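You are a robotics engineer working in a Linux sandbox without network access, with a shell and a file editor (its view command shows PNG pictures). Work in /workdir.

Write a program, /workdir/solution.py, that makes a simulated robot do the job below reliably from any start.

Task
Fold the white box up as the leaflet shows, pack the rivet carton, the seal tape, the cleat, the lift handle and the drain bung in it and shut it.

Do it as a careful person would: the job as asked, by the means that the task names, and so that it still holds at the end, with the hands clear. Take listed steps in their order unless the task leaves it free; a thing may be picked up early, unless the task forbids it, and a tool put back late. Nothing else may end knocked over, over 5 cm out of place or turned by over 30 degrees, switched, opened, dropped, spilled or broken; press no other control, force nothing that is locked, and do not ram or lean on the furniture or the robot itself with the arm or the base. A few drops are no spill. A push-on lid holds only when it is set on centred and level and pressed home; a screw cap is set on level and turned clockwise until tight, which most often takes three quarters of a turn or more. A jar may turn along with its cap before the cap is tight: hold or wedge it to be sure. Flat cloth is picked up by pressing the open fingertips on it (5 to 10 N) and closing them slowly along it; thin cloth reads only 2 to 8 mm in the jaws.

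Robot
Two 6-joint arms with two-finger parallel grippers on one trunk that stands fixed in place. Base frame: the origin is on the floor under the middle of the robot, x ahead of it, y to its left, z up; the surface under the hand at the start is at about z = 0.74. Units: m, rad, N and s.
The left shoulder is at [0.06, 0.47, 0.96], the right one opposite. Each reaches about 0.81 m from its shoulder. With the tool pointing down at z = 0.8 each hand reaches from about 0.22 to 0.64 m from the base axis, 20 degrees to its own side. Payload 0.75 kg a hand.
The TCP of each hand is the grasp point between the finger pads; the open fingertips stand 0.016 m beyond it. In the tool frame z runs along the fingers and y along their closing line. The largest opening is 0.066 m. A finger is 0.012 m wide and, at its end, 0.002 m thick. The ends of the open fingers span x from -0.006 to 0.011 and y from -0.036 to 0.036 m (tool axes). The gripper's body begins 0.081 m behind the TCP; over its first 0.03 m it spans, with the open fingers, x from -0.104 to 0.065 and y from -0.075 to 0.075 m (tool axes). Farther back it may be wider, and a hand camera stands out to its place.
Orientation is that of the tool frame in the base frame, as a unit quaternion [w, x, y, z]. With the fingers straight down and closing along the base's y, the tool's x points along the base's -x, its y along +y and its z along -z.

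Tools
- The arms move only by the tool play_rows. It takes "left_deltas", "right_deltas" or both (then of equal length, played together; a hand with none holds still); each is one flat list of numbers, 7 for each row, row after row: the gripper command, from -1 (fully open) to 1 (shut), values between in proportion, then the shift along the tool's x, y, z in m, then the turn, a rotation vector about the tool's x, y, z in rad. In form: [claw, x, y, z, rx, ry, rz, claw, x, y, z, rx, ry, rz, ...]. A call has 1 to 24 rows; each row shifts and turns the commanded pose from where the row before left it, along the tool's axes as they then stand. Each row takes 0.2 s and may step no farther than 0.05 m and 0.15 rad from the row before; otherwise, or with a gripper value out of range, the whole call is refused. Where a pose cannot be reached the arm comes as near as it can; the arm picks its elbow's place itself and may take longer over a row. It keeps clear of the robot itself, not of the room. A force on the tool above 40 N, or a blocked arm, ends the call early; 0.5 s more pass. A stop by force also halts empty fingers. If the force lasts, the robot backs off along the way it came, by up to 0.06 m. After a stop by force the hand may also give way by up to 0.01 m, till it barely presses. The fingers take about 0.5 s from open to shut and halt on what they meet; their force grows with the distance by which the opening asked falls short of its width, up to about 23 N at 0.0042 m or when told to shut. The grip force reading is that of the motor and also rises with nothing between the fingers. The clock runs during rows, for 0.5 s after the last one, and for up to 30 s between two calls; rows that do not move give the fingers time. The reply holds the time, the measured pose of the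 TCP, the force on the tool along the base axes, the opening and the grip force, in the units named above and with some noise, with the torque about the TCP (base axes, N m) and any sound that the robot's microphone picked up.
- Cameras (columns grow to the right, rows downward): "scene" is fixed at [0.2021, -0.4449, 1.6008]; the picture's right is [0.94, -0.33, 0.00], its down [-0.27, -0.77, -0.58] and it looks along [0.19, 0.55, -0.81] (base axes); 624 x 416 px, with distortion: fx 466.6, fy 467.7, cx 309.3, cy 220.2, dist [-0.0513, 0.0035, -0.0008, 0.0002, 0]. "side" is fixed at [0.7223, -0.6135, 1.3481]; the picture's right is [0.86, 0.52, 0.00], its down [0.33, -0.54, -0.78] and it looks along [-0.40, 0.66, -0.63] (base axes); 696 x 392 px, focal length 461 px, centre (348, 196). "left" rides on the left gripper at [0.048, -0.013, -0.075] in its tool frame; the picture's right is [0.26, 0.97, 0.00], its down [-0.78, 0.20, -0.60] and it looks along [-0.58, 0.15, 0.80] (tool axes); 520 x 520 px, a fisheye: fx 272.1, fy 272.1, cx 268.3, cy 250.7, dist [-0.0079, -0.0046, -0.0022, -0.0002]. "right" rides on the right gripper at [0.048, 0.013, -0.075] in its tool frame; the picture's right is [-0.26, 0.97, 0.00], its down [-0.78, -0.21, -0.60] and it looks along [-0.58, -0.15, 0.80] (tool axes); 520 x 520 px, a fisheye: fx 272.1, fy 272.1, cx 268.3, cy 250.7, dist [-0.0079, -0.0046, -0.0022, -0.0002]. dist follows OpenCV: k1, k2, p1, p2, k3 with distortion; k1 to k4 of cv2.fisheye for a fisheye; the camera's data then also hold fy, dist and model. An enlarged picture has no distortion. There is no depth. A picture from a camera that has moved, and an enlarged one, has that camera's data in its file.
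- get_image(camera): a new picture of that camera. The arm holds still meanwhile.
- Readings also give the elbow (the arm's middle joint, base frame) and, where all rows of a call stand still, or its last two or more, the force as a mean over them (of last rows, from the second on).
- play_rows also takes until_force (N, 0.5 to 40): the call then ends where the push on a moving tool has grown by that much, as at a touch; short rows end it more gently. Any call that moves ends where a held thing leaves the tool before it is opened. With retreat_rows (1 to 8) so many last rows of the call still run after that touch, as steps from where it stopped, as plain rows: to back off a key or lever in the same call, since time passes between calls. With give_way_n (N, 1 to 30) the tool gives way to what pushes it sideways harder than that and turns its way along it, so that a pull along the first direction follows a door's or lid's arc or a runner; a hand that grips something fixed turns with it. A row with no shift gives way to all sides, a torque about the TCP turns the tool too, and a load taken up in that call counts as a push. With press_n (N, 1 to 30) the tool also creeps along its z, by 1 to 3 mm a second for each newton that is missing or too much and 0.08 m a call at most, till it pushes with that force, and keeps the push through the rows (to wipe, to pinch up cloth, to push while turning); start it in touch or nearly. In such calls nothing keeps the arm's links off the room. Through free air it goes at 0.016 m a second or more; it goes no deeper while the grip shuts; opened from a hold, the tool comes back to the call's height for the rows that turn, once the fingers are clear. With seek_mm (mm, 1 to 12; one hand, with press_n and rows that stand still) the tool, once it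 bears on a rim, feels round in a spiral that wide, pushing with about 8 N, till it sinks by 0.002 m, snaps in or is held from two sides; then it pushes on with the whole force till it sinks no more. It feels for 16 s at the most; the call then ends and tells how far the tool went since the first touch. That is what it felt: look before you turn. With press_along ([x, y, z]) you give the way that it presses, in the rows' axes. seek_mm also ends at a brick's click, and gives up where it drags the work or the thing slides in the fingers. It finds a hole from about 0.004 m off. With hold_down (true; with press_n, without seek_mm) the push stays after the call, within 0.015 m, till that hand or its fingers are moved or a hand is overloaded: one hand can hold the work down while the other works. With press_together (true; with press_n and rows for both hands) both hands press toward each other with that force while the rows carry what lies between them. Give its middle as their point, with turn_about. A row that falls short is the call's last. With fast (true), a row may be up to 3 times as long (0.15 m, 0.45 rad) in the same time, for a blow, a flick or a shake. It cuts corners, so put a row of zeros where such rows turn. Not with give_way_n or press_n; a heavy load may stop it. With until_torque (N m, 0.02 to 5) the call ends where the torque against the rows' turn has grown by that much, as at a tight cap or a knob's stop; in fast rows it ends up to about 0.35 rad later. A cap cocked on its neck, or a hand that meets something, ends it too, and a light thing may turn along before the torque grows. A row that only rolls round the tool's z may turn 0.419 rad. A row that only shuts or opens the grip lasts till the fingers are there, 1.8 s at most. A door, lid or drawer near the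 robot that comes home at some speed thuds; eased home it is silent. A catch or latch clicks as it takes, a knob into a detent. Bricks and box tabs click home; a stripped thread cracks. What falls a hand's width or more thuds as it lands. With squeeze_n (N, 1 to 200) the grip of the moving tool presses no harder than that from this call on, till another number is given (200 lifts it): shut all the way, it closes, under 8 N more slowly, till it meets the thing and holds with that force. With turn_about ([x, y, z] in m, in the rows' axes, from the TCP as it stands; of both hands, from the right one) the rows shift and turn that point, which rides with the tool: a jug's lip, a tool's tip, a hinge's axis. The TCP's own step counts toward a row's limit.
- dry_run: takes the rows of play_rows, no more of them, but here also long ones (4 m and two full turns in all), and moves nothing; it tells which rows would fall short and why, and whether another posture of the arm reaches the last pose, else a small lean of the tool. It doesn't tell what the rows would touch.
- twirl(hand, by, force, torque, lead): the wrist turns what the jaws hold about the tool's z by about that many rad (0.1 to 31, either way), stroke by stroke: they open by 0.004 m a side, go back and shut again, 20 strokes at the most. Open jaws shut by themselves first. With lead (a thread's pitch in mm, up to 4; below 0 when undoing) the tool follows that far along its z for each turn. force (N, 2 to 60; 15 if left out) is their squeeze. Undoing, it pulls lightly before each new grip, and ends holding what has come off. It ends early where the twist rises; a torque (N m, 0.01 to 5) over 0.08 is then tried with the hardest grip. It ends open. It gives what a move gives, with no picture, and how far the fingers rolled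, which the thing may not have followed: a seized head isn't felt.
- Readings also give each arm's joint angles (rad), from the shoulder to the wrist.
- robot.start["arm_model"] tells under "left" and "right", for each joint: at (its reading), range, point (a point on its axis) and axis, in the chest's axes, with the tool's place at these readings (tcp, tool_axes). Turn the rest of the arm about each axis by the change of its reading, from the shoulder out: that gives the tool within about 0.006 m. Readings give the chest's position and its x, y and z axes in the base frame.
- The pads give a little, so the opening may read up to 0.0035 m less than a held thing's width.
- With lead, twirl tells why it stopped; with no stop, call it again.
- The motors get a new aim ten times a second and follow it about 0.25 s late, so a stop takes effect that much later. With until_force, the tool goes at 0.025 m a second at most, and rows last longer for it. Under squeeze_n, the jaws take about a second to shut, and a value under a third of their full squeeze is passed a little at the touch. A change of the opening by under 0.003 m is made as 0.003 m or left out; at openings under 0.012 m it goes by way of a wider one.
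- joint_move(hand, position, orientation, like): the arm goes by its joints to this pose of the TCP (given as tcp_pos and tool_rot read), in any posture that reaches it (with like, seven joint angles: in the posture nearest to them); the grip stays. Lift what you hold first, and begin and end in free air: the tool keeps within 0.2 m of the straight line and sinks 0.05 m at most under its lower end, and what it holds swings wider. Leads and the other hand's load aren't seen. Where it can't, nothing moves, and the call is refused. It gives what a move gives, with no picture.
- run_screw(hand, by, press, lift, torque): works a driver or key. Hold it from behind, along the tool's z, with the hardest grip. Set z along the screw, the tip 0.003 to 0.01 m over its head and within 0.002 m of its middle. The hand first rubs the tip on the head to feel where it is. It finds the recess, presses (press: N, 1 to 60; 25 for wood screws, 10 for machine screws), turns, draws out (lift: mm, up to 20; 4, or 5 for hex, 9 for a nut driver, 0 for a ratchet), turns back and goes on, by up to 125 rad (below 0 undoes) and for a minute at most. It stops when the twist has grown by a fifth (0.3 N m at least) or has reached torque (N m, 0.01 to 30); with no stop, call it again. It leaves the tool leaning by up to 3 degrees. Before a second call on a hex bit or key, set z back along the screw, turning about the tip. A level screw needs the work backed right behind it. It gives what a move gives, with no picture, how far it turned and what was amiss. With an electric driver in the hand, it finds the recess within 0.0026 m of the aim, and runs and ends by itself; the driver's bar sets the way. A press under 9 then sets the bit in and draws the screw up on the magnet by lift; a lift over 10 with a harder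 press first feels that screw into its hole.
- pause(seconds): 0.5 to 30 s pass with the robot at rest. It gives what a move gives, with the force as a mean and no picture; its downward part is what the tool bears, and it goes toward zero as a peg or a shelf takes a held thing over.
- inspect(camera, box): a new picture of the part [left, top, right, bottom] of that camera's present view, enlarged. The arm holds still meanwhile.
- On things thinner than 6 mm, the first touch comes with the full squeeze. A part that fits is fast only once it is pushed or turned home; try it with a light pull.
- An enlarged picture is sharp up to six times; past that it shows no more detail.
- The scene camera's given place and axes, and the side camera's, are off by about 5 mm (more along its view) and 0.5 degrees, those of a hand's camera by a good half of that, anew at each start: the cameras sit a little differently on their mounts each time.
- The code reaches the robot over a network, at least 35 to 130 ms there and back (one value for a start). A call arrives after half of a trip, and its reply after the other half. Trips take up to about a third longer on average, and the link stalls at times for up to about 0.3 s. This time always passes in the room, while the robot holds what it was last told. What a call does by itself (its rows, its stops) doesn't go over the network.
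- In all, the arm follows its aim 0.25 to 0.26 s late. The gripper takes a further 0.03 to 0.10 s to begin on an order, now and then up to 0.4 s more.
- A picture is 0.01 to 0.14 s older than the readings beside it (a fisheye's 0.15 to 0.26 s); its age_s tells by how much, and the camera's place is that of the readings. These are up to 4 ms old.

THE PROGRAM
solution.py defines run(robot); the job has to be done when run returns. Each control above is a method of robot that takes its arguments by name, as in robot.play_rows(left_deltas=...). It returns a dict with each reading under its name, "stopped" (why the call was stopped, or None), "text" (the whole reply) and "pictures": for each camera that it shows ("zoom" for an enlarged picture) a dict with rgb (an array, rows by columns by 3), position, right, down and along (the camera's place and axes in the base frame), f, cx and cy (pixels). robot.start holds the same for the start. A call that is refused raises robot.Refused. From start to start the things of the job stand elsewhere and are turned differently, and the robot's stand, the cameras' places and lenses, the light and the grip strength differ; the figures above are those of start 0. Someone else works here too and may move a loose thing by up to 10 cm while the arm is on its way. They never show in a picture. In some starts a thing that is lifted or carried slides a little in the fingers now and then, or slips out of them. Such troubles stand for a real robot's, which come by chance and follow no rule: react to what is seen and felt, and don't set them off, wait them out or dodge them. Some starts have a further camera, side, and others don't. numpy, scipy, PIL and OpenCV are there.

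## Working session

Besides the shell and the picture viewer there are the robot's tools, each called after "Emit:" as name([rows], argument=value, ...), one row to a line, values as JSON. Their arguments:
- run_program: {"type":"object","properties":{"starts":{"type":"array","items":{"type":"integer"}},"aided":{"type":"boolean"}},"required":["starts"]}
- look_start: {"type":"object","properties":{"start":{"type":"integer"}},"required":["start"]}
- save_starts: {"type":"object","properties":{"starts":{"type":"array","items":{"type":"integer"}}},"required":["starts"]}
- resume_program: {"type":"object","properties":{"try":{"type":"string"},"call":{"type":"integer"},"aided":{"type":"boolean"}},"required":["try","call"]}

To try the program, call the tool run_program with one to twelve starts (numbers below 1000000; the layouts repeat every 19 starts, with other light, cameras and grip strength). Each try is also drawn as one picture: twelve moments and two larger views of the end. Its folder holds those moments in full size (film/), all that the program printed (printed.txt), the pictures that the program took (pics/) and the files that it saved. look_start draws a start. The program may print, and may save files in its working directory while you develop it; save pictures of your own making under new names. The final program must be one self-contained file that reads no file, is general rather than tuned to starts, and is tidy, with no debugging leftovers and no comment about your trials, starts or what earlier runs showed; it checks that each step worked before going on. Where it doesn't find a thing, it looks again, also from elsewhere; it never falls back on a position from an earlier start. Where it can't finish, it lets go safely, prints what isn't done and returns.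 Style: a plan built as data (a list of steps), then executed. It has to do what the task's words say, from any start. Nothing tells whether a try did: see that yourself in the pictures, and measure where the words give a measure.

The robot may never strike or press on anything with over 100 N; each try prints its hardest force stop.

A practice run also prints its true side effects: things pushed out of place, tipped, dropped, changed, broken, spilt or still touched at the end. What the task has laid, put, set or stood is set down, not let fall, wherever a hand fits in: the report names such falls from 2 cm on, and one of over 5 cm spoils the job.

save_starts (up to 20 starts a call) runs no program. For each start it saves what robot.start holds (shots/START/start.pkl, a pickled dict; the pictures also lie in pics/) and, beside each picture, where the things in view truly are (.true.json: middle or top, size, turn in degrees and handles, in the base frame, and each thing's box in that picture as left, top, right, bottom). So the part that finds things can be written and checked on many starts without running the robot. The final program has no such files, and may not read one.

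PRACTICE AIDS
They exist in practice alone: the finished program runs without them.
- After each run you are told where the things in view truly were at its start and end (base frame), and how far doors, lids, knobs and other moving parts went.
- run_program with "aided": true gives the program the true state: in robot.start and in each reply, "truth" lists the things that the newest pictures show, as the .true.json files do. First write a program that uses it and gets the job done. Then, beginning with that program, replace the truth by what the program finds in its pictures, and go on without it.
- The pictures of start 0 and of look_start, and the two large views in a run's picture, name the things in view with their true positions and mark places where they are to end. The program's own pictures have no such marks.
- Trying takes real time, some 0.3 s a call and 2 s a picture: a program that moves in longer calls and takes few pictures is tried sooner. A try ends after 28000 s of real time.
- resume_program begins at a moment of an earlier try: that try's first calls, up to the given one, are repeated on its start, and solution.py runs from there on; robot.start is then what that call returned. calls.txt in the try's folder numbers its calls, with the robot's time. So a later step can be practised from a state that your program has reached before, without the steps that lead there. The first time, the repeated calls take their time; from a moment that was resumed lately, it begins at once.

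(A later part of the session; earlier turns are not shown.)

View /workdir/pics/a.png

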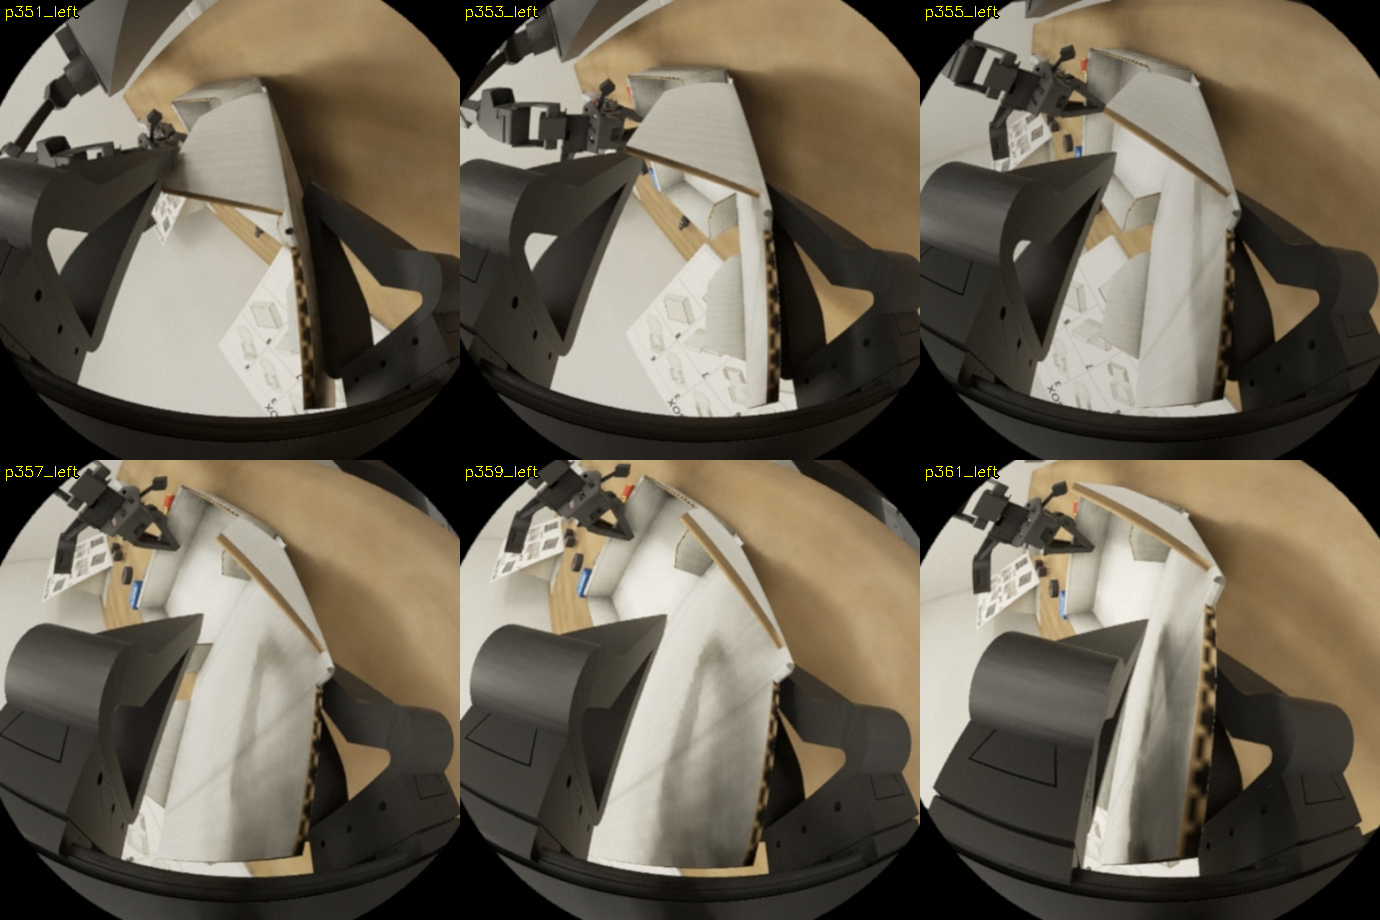

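```bash
cd /workdir && cat dev/ed.py; sed -n '/def fold_wing/,/def fold_flap/p' dev/job.py | grep -n "show\|peek"; python3 - <<'E'
exec(open('dev/ed.py').read())
ed('job','''        if self.box[name] < 60:
            self.make_room(lambda box: [{"right": wall_grip(box), "left": [backed(path(box, 1)[0], 0.05, 0.05)]''','''        if self.box[name] < 66:
            self.make_room(lambda box: [{"right": wall_grip(box), "left": [backed(path(box, 1)[0], 0.05, 0.05)]''',
'loose={"back": (20, 65), name: (0, 110)})','loose={"back": (20, 65), name: (0, 80)})',
'(143, -18), (165, 0)))','(143, -18), (165, 0)), 4 - s)',
'''            rig.move(speed=0.07, left=wing_pinch(self.box, s, ((145, 8), (125, 17), (105, 25), (85, 32)), 8))
            self.box[name] = 93
''','''            if rig.reply["left_gripper_force"] > 0.6:  # the wing is still under the finger
                release = wing_pinch(self.box, s, ((145, 8), (125, 17), (105, 25), (85, 32)), 8)
                rig.move(speed=0.07, left=[g.but(gap=g.gap + 0.005) for g in release])
                self.box[name] = 93
''','name: (50, 110)})','name: (20, self.box[name] + 5)})')
E
sed -n '/def crease_wing/,/def fold_flap/p' dev/job.py; python3 dev/mk.py one 100_start292 343
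```

```text
def ed(name,*pairs):
    p=f'/workdir/dev/{name}.py'; s=open(p).read()
    for a,b in zip(pairs[::2],pairs[1::2]):
        if a not in s: print('MISSING in',name,':',a[:70])
        s=s.replace(a,b)
    open(p,'w').write(s)
def put(name,text):
    """replace (or append) the functions / methods given in text, by name"""
    import re
    p=f'/workdir/dev/{name}.py'; s=open(p).read()
    text=text.strip('\n'); ind=re.match(r' *',text).group()
    last=None
    for blk in re.split(rf'\n+(?={ind}(?:def|class) )',text):
        head=re.match(rf'{ind}(def|class) \w+',blk).group()
        m=re.search(rf'^{head}\b.*?(?=\n+ {{0,{len(ind)}}}[^ \n]|\n*\Z)',s,re.S|re.M)
        if m: s=s[:m.start()]+blk+s[m.end():]; last=m.start()+len(blk)
        elif last: blk=('\n\n' if ind else '\n\n\n')+blk; s=s[:last]+blk+s[last:]; last+=len(blk)
        else: s=s.rstrip('\n')+('\n\n' if ind else '\n\n\n')+blk+'\n'
    open(p,'w').write(s)
def cut(name,*fns):
    import re
    p=f'/workdir/dev/{name}.py'; s=open(p).read()
    for fn in fns:
        ind=re.search(rf'^( *)(def|class) {fn}\b',s,re.M).group(1)
        s=re.sub(rf'^{ind}(def|class) {fn}\b.*?(\n+(?= {{0,{len(ind)}}}[^ \n])|\Z)','',s,count=1,flags=re.S|re.M)
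    open(p,'w').write(s)
37:            show(name, "left"), peek(0, 100, 0.16, w=80)
    def crease_wing(self, s):
        """Pinch the wing down on the lid, rolling the hand so that nothing has to slide; it springs back to square."""
        rig, name = self.rig, SIDES[s] + " wing"

        def path(box):
            return wing_pinch(box, s, ((74, 38), (95, 24), (116, 4), (132, -12), (143, -18), (165, 0)), 4 - s)

        self.fold_wing(s)
        if self.box[name] < 88:
            self.make_room(lambda box: [{"right": wall_grip(box), "left": [backed(path(box)[0], 0.105, OPEN)] + path(box)[::2]}])
            self.hold_tray()
            self.go("left", backed(path(self.box)[0], 0.105, OPEN))
            self.watch("left", loose={"back": (20, 65)})
            rig.move(speed=0.07, left=path(self.box)[0].but(gap=OPEN))
            rig.settle("left", 0.002, tries=2)
            rig.move(speed=0.05, rest=14, left=path(self.box)[:1] * 2 + path(self.box))
            show(name, "left"), peek(0, 100, 0.16, w=80)
            if rig.reply["left_gripper_force"] > 0.6:  # the wing is still under the finger
                release = wing_pinch(self.box, s, ((145, 8), (125, 17), (105, 25), (85, 32)), 8)
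                rig.move(speed=0.07, left=[g.but(gap=g.gap + 0.005) for g in release])
                self.box[name] = 93
            self.let_go("left", OPEN, 0.105)
            self.watch("left", loose={"back": (20, 65), name: (20, self.box[name] + 5)})
        require(self.box[name] >= 88, "the wing does not stay square")

    def fold_flap(self):
```

Emit:
resume_program(try="100_start292", call=343, aided=true)

```text
start 292: the program ran to its end; ended at 632 s after 14 calls; force stops 0; side effects: kit box front is still touched; kit box inner is still touched; picture: runs/151_start292/film.png
truly, at the start (base frame, m): white box middle [0.354, 0.163, 0.741], turned 20.0 degrees; rivet carton middle [0.525, -0.121, 0.75], turned 4.0 degrees; white box inside top [0.353, 0.165, 0.743], turned 20.0 degrees; seal tape middle [0.54, -0.244, 0.749], turned -53.0 degrees; cleat middle [0.602, -0.03, 0.749], turned 145.0 degrees; lift handle middle [0.435, -0.082, 0.75], turned -31.0 degrees; drain bung middle [0.323, -0.115, 0.75], turned 19.0 degrees; white box left side middle [0.235, 0.121, 0.741], turned to 0.0 degrees (shut 90.0, open 0.0); white box front wall middle [0.388, 0.068, 0.741], turned to -0.0 degrees (shut 90.0, open 0.0); white box back wall middle [0.319, 0.259, 0.741], turned to -0.0 degrees (shut 90.0, open 0.0); white box wall top middle [0.397, 0.042, 0.741], turned to -0.0 degrees (shut 90.0, open 0.0); white box left front ear middle [0.269, 0.025, 0.741], turned to -0.0 degrees (shut 90.0, open 0.0); white box left back ear middle [0.201, 0.216, 0.741], turned to 0.0 degrees (shut 90.0, open 0.0); white box inner wall middle [0.406, 0.016, 0.741], turned to -0.0 degrees (shut 90.0, open 0.0); white box right side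 middle [0.472, 0.206, 0.741], turned to 0.0 degrees (shut 90.0, open 0.0); white box right front ear middle [0.507, 0.109, 0.741], turned to -0.0 degrees (shut 90.0, open 0.0)
truly, at the end (base frame, m): white box middle [0.368, 0.087, 0.742], turned 0.0 degrees; rivet carton middle [0.525, -0.121, 0.75], turned 4.0 degrees; white box inside top [0.368, 0.089, 0.743], turned 0.0 degrees; seal tape middle [0.54, -0.244, 0.749], turned -53.0 degrees; cleat middle [0.602, -0.03, 0.749], turned 145.0 degrees; lift handle middle [0.435, -0.082, 0.75], turned -31.0 degrees; drain bung middle [0.323, -0.115, 0.75], turned 19.0 degrees; white box front wall middle [0.368, 0.01, 0.766], turned to 89.5 degrees (shut 90.0, open 0.0); white box inner wall middle [0.368, 0.017, 0.766], turned to 88.2 degrees (shut 90.0, open 0.0); white box wall top middle [0.368, 0.013, 0.791], turned to 92.4 degrees (shut 90.0, open 0.0); white box left front ear middle [0.295, 0.013, 0.766], turned to 89.6 degrees (shut 90.0, open 0.0); white box lid flap middle [0.368, 0.337, 0.863], turned to 1.3 degrees (shut 90.0, open 0.0); white box left side middle [0.266, 0.087, 0.766], turned to 89.6 degrees (shut 90.0, open 0.0); white box right side middle [0.469, 0.087, 0.766], turned to 89.9 degrees (shut 90.0, open 0.0); white box left lid wing middle [0.272, 0.254, 0.828], turned to 95.0 degrees (shut 90.0, open 0.0); white box left back ear middle [0.293, 0.162, 0.766], turned to 86.3 degrees (shut 90.0, open 0.0)
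truly, parts that move: white box left side turns from 90 (shut) to 0 (open) degrees: 0 at the start, 0 to 89.6 on the way, 89.6 at the end; white box front wall turns from 90 (shut) to 0 (open) degrees: -0 at the start, -0 to 89.6 on the way, 89.5 at the end; white box back wall turns from 90 (shut) to 0 (open) degrees: -0 at the start, -0 to -0 on the way, -0 at the end; white box wall top turns from 90 (shut) to 0 (open) degrees: -0 at the start, -0 to 92.5 on the way, 92.4 at the end; white box left front ear turns from 90 (shut) to 0 (open) degrees: -0 at the start, -0 to 89.6 on the way, 89.6 at the end; white box left back ear turns from 90 (shut) to 0 (open) degrees: 0 at the start, 0 to 86.3 on the way, 86.3 at the end; white box inner wall turns from 90 (shut) to 0 (open) degrees: -0 at the start, -0 to 88.2 on the way, 88.2 at the end; white box right side turns from 90 (shut) to 0 (open) degrees: 0 at the start, 0 to 89.9 on the way, 89.9 at the end
```

```bash
cd /workdir && cat runs/151_start292/out.txt | cut -c1-150; python3 dev/mk.py one 099_start280 352
```

```text
    seen 348 322/562 back~38 off[ 3 -3]0 far=90 ffe=90 front=90 inner=88(93) nbe=86 near=90 nfe=90 nw=75 top=92(87)
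  !! call 350 ['stopped in row 17 (left hand): the held thing left the tool; the commanded pose is now the measured one'] stopped in row 17 (left hand
351 near wing | l [-61.  193.9  92.5] e[-0.1  0.7 -1.2] F[-2.3  0.8  1. ] g12.9
    pic 352 off[ 1 -2]0 nw=166
    seen 357 316/557 back~36 nw~94 off[ 3 -3]-0 inner=88(93) nw=95 top=92(87)
== snap 357 crease the near wing t=631.5
== snap 357 end t=631.5
```

Emit:
resume_program(try="099_start280", call=352, aided=true)

```text
start 280: the program ran to its end; ended at 637 s after 0 calls; force stops 0; side effects: kit box front is still touched; kit box inner is still touched; picture: runs/152_start280/film.png
truly, at the start (base frame, m): white box middle [0.423, 0.274, 0.741], turned -19.0 degrees; rivet carton middle [0.64, 0.09, 0.75], turned 65.0 degrees; white box inside top [0.423, 0.276, 0.743], turned -19.0 degrees; seal tape middle [0.5, 0.009, 0.749], turned 42.0 degrees; cleat middle [0.401, -0.061, 0.749], turned -170.0 degrees; lift handle middle [0.431, -0.177, 0.75], turned 175.0 degrees; drain bung middle [0.539, -0.12, 0.75], turned -26.0 degrees; white box front wall middle [0.39, 0.178, 0.741], turned to -0.0 degrees (shut 90.0, open 0.0); white box back wall middle [0.455, 0.37, 0.741], turned to -0.0 degrees (shut 90.0, open 0.0); white box right side middle [0.542, 0.234, 0.741], turned to 0.0 degrees (shut 90.0, open 0.0); white box wall top middle [0.382, 0.152, 0.741], turned to -0.0 degrees (shut 90.0, open 0.0); white box left side middle [0.303, 0.315, 0.741], turned to 0.0 degrees (shut 90.0, open 0.0); white box right front ear middle [0.51, 0.137, 0.741], turned to -0.0 degrees (shut 90.0, open 0.0); white box right back ear middle [0.574, 0.33, 0.741], turned to 0.0 degrees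 (shut 90.0, open 0.0); white box inner wall middle [0.373, 0.126, 0.741], turned to -0.0 degrees (shut 90.0, open 0.0); white box left front ear middle [0.271, 0.218, 0.741], turned to -0.0 degrees (shut 90.0, open 0.0)
truly, at the end (base frame, m): white box middle [0.346, 0.112, 0.742], turned 1.0 degrees; rivet carton middle [0.64, 0.09, 0.75], turned 65.0 degrees; white box inside top [0.345, 0.113, 0.743], turned 1.0 degrees; seal tape middle [0.51, 0.006, 0.749], turned 46.0 degrees; cleat middle [0.401, -0.061, 0.749], turned -170.0 degrees; lift handle middle [0.431, -0.177, 0.75], turned 175.0 degrees; drain bung middle [0.539, -0.12, 0.75], turned -26.0 degrees; white box front wall middle [0.346, 0.035, 0.766], turned to 89.5 degrees (shut 90.0, open 0.0); white box inner wall middle [0.346, 0.041, 0.766], turned to 88.0 degrees (shut 90.0, open 0.0); white box wall top middle [0.346, 0.038, 0.791], turned to 92.6 degrees (shut 90.0, open 0.0); white box left front ear middle [0.274, 0.038, 0.766], turned to 89.6 degrees (shut 90.0, open 0.0); white box right front ear middle [0.419, 0.039, 0.766], turned to 89.6 degrees (shut 90.0, open 0.0); white box left side middle [0.244, 0.111, 0.766], turned to 89.6 degrees (shut 90.0, open 0.0); white box left lid wing middle [0.242, 0.275, 0.831], turned to 74.9 degrees (shut 90.0, open 0.0); white box lid flap middle [0.343, 0.359, 0.868], turned to -1.4 degrees (shut 90.0, open 0.0); white box right side middle [0.447, 0.113, 0.766], turned to 89.8 degrees (shut 90.0, open 0.0)
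truly, parts that move: white box front wall turns from 90 (shut) to 0 (open) degrees: -0 at the start, -3.2 to 90.7 on the way, 89.5 at the end; white box back wall turns from 90 (shut) to 0 (open) degrees: -0 at the start, -1 to 4.9 on the way, -0.3 at the end; white box right side turns from 90 (shut) to 0 (open) degrees: 0 at the start, 0 to 147.1 on the way, 89.8 at the end; white box wall top turns from 90 (shut) to 0 (open) degrees: -0 at the start, -0.1 to 97.4 on the way, 92.6 at the end; white box left side turns from 90 (shut) to 0 (open) degrees: 0 at the start, 0 to 148.4 on the way, 89.6 at the end; white box right front ear turns from 90 (shut) to 0 (open) degrees: -0 at the start, -25.1 to 152.8 on the way, 89.6 at the end; white box right back ear turns from 90 (shut) to 0 (open) degrees: 0 at the start, -25.4 to 152.9 on the way, 85 at the end; white box inner wall turns from 90 (shut) to 0 (open) degrees: -0 at the start, -0 to 110.6 on the way, 88 at the end
```

```bash
cd /workdir && cat runs/152_start280/out.txt | cut -c1-150; python3 dev/mk.py one 098_start256 416
```

```text
  File "solution.py", line 1031, in room
    if np.abs(np.diff([self.joints_for(h, g) for g in path], axis=0)).max(initial=0) > 3:
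  File "solution.py", line 1017, in joints_for
    return self.cal.joints(hand, pose(goal.p, goal.r) @ inv(TIP))
  File "solution.py", line 597, in joints
    return ik(hand, inv(self.footing(hand)) @ tool @ inv(self.fingers[hand])) - self.x[hand][:6]
AttributeError: 'Calibration' object has no attribute 'fingers'

== snap 352 end t=636.9
```

Emit:
resume_program(try="098_start256", call=416, aided=true)

```text
start 256: the program ran to its end; ended at 702 s after 0 calls; force stops 0; side effects: kit box front is still touched; kit box inner is still touched; picture: runs/153_start256/film.png
truly, at the start (base frame, m): white box middle [0.275, 0.279, 0.741], turned -27.0 degrees; rivet carton middle [0.364, -0.12, 0.75], turned 20.0 degrees; white box inside top [0.276, 0.28, 0.743], turned -27.0 degrees; seal tape middle [0.525, -0.033, 0.749], turned 166.0 degrees; cleat middle [0.623, 0.074, 0.749], turned -3.0 degrees; lift handle middle [0.476, 0.068, 0.75], turned 15.0 degrees; drain bung middle [0.353, 0.027, 0.75], turned 4.0 degrees; lamp rocker middle [0.32, -0.18, 0.759], turned -87.0 degrees; voltmeter middle [0.405, -0.195, 0.754], turned -86.0 degrees; white box right front ear middle [0.342, 0.13, 0.741], turned to -0.0 degrees (shut 90.0, open 0.0); lamp rocker middle [0.32, -0.236, 0.759], turned -94.0 degrees; cube relay middle [0.48, -0.205, 0.758], turned -85.0 degrees; power outlet barrel middle [0.405, -0.27, 0.76], turned -90.0 degrees; white box inner wall middle [0.205, 0.139, 0.741], turned to -0.0 degrees (shut 90.0, open 0.0); lamp rocker middle [0.32, -0.292, 0.759], turned -88.0 degrees; white box back wall middle [0.321, 0.369, 0.741], turned to -0.0 degrees (shut 90.0, open 0.0)
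truly, at the end (base frame, m): white box middle [0.333, 0.156, 0.741], turned 0.0 degrees; rivet carton middle [0.364, -0.12, 0.75], turned 20.0 degrees; white box inside top [0.333, 0.158, 0.743], turned 0.0 degrees; seal tape middle [0.525, -0.033, 0.749], turned 166.0 degrees; cleat middle [0.623, 0.074, 0.749], turned -3.0 degrees; lift handle middle [0.477, 0.064, 0.75], turned 21.0 degrees; drain bung middle [0.353, 0.027, 0.75], turned 4.0 degrees; white box front wall middle [0.333, 0.079, 0.766], turned to 89.6 degrees (shut 90.0, open 0.0); white box inner wall middle [0.333, 0.086, 0.766], turned to 88.7 degrees (shut 90.0, open 0.0); white box wall top middle [0.333, 0.083, 0.79], turned to 91.9 degrees (shut 90.0, open 0.0); white box right front ear middle [0.405, 0.083, 0.766], turned to 89.6 degrees (shut 90.0, open 0.0); white box right lid wing middle [0.434, 0.318, 0.833], turned to 74.1 degrees (shut 90.0, open 0.0); white box left side middle [0.231, 0.155, 0.766], turned to 89.9 degrees (shut 90.0, open 0.0); white box lid flap middle [0.331, 0.399, 0.873], turned to -1.4 degrees (shut 90.0, open 0.0); white box right side middle [0.434, 0.156, 0.766], turned to 89.8 degrees (shut 90.0, open 0.0); white box lid middle [0.332, 0.326, 0.817], turned to -2.4 degrees (shut 90.0, open 0.0)
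truly, parts that move: white box right front ear turns from 90 (shut) to 0 (open) degrees: -0 at the start, -23.8 to 152 on the way, 89.6 at the end; white box inner wall turns from 90 (shut) to 0 (open) degrees: -0 at the start, -0 to 109.2 on the way, 88.7 at the end; white box back wall turns from 90 (shut) to 0 (open) degrees: -0 at the start, -1.5 to 90.5 on the way, 40.1 at the end; white box left back ear turns from 90 (shut) to 0 (open) degrees: 0 at the start, -32.5 to 154.7 on the way, 86.2 at the end; white box left lid wing turns from 90 (shut) to 0 (open) degrees: 0 at the start, 0 to 0.1 on the way, 0.1 at the end; white box lid turns from 90 (shut) to 0 (open) degrees: 0 at the start, -5.8 to 12.8 on the way, -2.4 at the end; white box right back ear turns from 90 (shut) to 0 (open) degrees: 0 at the start, -24.1 to 152.6 on the way, 84.8 at the end; white box right side turns from 90 (shut) to 0 (open) degrees: 0 at the start, 0 to 146.7 on the way, 89.8 at the end
```

```bash
cd /workdir && cat runs/153_start256/out.txt | cut -c1-150; cp /tmp/solution_143.py solution.py
```

```text
  File "solution.py", line 1031, in room
    if np.abs(np.diff([self.joints_for(h, g) for g in path], axis=0)).max(initial=0) > 3:
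  File "solution.py", line 1017, in joints_for
    return self.cal.joints(hand, pose(goal.p, goal.r) @ inv(TIP))
  File "solution.py", line 597, in joints
    return ik(hand, inv(self.footing(hand)) @ tool @ inv(self.fingers[hand])) - self.x[hand][:6]
AttributeError: 'Calibration' object has no attribute 'fingers'

== snap 416 end t=702.0
```

```bash
cd /workdir; wc -l dev/*.py solution.py; grep -n "splayed" -r dev/*.py; cat /tmp/ur.py; cat dev/vt.py; cat /tmp/b.py
```

```text
    17 dev/all.py
   171 dev/base.py
   134 dev/body.py
    24 dev/body0.py
    27 dev/cal0.py
   117 dev/devtools.py
    35 dev/dry.py
    20 dev/e1.py
     5 dev/e10.py
    27 dev/e11.py
    12 dev/e12.py
    12 dev/e13.py
     4 dev/e14.py
    25 dev/e15.py
    25 dev/e15_works.py
    12 dev/e16.py
    20 dev/e2.py
    13 dev/e3.py
    16 dev/e4.py
    22 dev/e5.py
    16 dev/e6.py
    36 dev/e7.py
    30 dev/e8.py
    20 dev/e9.py
    26 dev/ed.py
    21 dev/evs.py
    23 dev/evsight.py
    20 dev/evt.py
    28 dev/evw.py
    14 dev/final.py
    16 dev/fing0.py
    46 dev/fing1.py
    57 dev/flatfit.py
    13 dev/geo0.py
    11 dev/inside.py
   725 dev/job.py
   311 dev/job_old.py
    18 dev/kin0.py
    14 dev/load.py
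    10 dev/midsnap.py
     6 dev/mk.py
    14 dev/mont.py
    12 dev/moved.py
   268 dev/moves.py
    17 dev/off.py
    18 dev/one.py
    84 dev/packing.py
     5 dev/pinchpics.py
    11 dev/poses.py
    10 dev/q0.py
    21 dev/rect0.py
     9 dev/rewatch.py
   251 dev/rig.py
    12 dev/sag0.py
    32 dev/sag1.py
    16 dev/sag2.py
    13 dev/sag3.py
    35 dev/simple.py
    18 dev/t_top.py
    23 dev/t_vis.py
    31 dev/tail.py
   154 dev/things.py
     8 dev/tips.py
     8 dev/tscan.py
   476 dev/vision.py
    39 dev/vt.py
    18 dev/world.py
    21 dev/x1.py
    12 dev/x2.py
    32 dev/x3.py
    44 dev/x4.py
    17 dev/x5.py
    34 dev/x6.py
    28 dev/x7.py
    11 dev/x8.py
    10 dev/x9.py
  2267 solution.py
  6278 total
dev/job.py:637:        require(not any(splayed(self.box, views, side + " wing") for side in SIDES.values()), "a wing sticks out")
dev/vision.py:295:def splayed(box, views, name):
exec(open('/workdir/dev/vt.py').read())
import json,os
def unaided(run):
    d=f'/workdir/runs/{run}/pics'; start=pickle.load(open(f'/workdir/shots/{run.split("start")[1]}/start.pkl','rb'))
    rig=Rig(types.SimpleNamespace(start=start)); nominal=dict(rig.cal.mount)
    def view(n):
        f=glob.glob(f'{d}/{n:03d}_*.png')[0]; name=f.split('_')[-1][:-4]; pic=json.load(open(f[:-3]+'json')); pic['rgb']=cv2.imread(f)[:,:,::-1].copy()
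        if name=='zoom': name=min((k for k in rig.lenses if k not in HANDS),key=lambda k:np.linalg.norm(rig.lenses[k].t[:3,3]-pic['position']))
        q=ik(name,Camera(pic).t@inv(nominal[name])) if name in HANDS else None
        return rig.place(View(pic,name,q))
    cache=f'/tmp/cal_{run}.pkl'
    if os.path.exists(cache): rig.cal.x,rig.cal.mount=pickle.load(open(cache,'rb')); return rig,view
    fs=sorted(glob.glob(d+'/*.png'))[len(rig.lenses):]; ns=[int(os.path.basename(f)[:3]) for f in itertools.takewhile(lambda f:'zoom' not in f,fs)]
    V=[view(n) for n in ns]; fixed=[v for v in V if v.name not in HANDS]; own=[v for v in V if v.name in HANDS]
    rough=find_blank(fixed+[View(start['pictures']['left'],'left')],[0.4,0.1],0.3,np.radians(np.arange(-180,180,5)))[1]
    for h in HANDS: rig.cal.mount[h]=find_mount([v for v in own if v.name==h],rig.cal.mount[h])
    box,used=rig.cal.add(fixed+own,rough); print(box.t[:2,3],np.degrees(box.yaw),len(used))
    pickle.dump((rig.cal.x,rig.cal.mount),open(cache,'wb')); return rig,view
def tray(x,y,yaw,**a):
    b=Box(x,y,np.radians(yaw)); b.lock(); b['near']=90
    for k,v in a.items(): b[k.replace('_',' ')]=v
    return b
exec(open('/workdir/dev/load.py').read())
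TRUE_NAME = {'front wall': 'front', 'wall top': 'top', 'inner wall': 'inner', 'back wall': 'back', 'lid': 'lid', 'lid flap': 'flap'}
for a_, b_ in (('left', 'near'), ('right', 'far')):
    TRUE_NAME.update({a_ + ' side': b_, a_ + ' front ear': b_ + ' front ear', a_ + ' back ear': b_ + ' back ear', a_ + ' lid wing': b_ + ' wing'})
def short(n): return ''.join(w[0] for w in n.split()) if ' ' in n else n
def view_of(run,e):
    d=sorted(glob.glob(f'/workdir/runs/{run}*'))[0]; t=e['t']
    v=View(dict(rgb=cv2.imread(glob.glob(f"{d}/p{e['n']:03d}_*")[0])[:,:,::-1].copy(),f=e['f'][0],fy=e['f'][1],cx=e['c'][0],cy=e['c'][1],model=e['model'],dist=e['dist'],right=t[:3,0],down=t[:3,1],along=t[:3,2],position=t[:3,3]),e['name'],e['q'])
    return v
def true_box(es,box):
    b=box.copy(); seen=set()
    for e in es:
        for t in e.get('truth') or []:
            if t['name']=='white box': b.t=Box(*t['centre'][:2],np.radians(t['yaw'])).t
            elif 'now' in t and t['name'][10:] in TRUE_NAME: b[TRUE_NAME[t['name'][10:]]]=t['now']; seen.add(TRUE_NAME[t['name'][10:]])
    return b,seen
def draw(v,box):
    im=v.rgb[:,:,::-1].copy(); p,u,n,free=v.rims(box)
    for q in u[free]: cv2.circle(im,tuple(np.round(q).astype(int)),1,(0,0,255),-1)
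    return im
def sheet(ims,h=420,cols=4,f='/workdir/pics/a.png'):
    ims=[cv2.resize(i,(int(i.shape[1]*h/i.shape[0]),h),interpolation=cv2.INTER_AREA) for i in ims]
    rows=[np.hstack(ims[k:k+cols]) for k in range(0,len(ims),cols)]; W=max(r.shape[1] for r in rows)
    cv2.imwrite(f,np.vstack([np.pad(r,((0,0),(0,W-r.shape[1]),(0,0))) for r in rows]))
def watch_at(run,n):
    j,log=load(run); k,loose=log[n]['watch']; es=[log[i] for i in range(n-k+1,n+1)]
    b=Box(0,0,0); b.t,b.angles=es[0]['box'][0].copy(),es[0]['box'][1].copy()
    return b,[view_of(run,e) for e in es],loose,es
def crop(v,im,p,r):
    u=v.project(p); k=int(v.f[0]*r/np.linalg.norm(p-v.t[:3,3])); return cv2.getRectSubPix(im,(2*k,2*k),tuple(map(float,u)))
_watch_at=watch_at
def watch_at(run,n):
    b,V,loose,es=_watch_at(run,n)
    if abs(b['top']-83)<1e-3: a=b.angles.copy(); b.lock(); b.angles=a
    return b,V,loose,es
def drawm(v,box):
    im=v.rgb[:,:,::-1].copy(); p,u,n,free=v.rims(box)
    for q,m in zip(u[free],v.matched[free]): cv2.circle(im,tuple(np.round(q).astype(int)),1+(len(im)>600),(0,200,0) if m else (0,0,255),-1)
    return im
exec(open('/workdir/dev/vt.py').read())
import sys,os,functools
from multiprocessing import Pool
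load=functools.lru_cache(4)(load)
def job(run):
    try: j,log=load(run)
    except Exception as e: return []
    R=[]
    for n,e in log.items():
        if 'watch' in e and e['watch'][1]:
            name=[k for k,v in e['watch'][1].items() if 'wing' in k and v[0]==50]
            if not name: continue
            name=name[0]; b,V,loose,es=watch_at(run,n); tb,seen=true_box(es,b)
            if not b.locked: a=b.angles.copy(); b.lock(); b.angles=a
            loose[name]=(40,98); locate(b,V,.012,loose)
            pick=np.flatnonzero(EDGE_PANEL==INDEX[name]); A=np.arange(40,101,2)
            E=np.array([sum(v.evidence(b.copy({name:a}),pick) for v in V) for a in A])
            R.append((run,n,name,len(V),tb[name] if name in seen else -1,b[name],E[A>=88].max(),E[A<=80].max()))
    return R
if __name__=='__main__':
    runs=[d.split('/')[-2] for d in sorted(glob.glob('/workdir/runs/1??_*/log.pkl')+glob.glob('/workdir/runs/09?_*/log.pkl'))]
    A=sum(Pool(2).map(job,runs,1),[]); pickle.dump(A,open('/tmp/wing.pkl','wb'))
    print(len(A))
    for a in sorted(A,key=lambda a:a[6]-a[7])[:22]: print(*[f'{x:.0f}' if isinstance(x,float) else x for x in a])
    print(np.percentile([a[5] for a in A],[0,2,10,50,90,98,100]), np.percentile([a[6] for a in A],[0,2,5,10,50]))
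```

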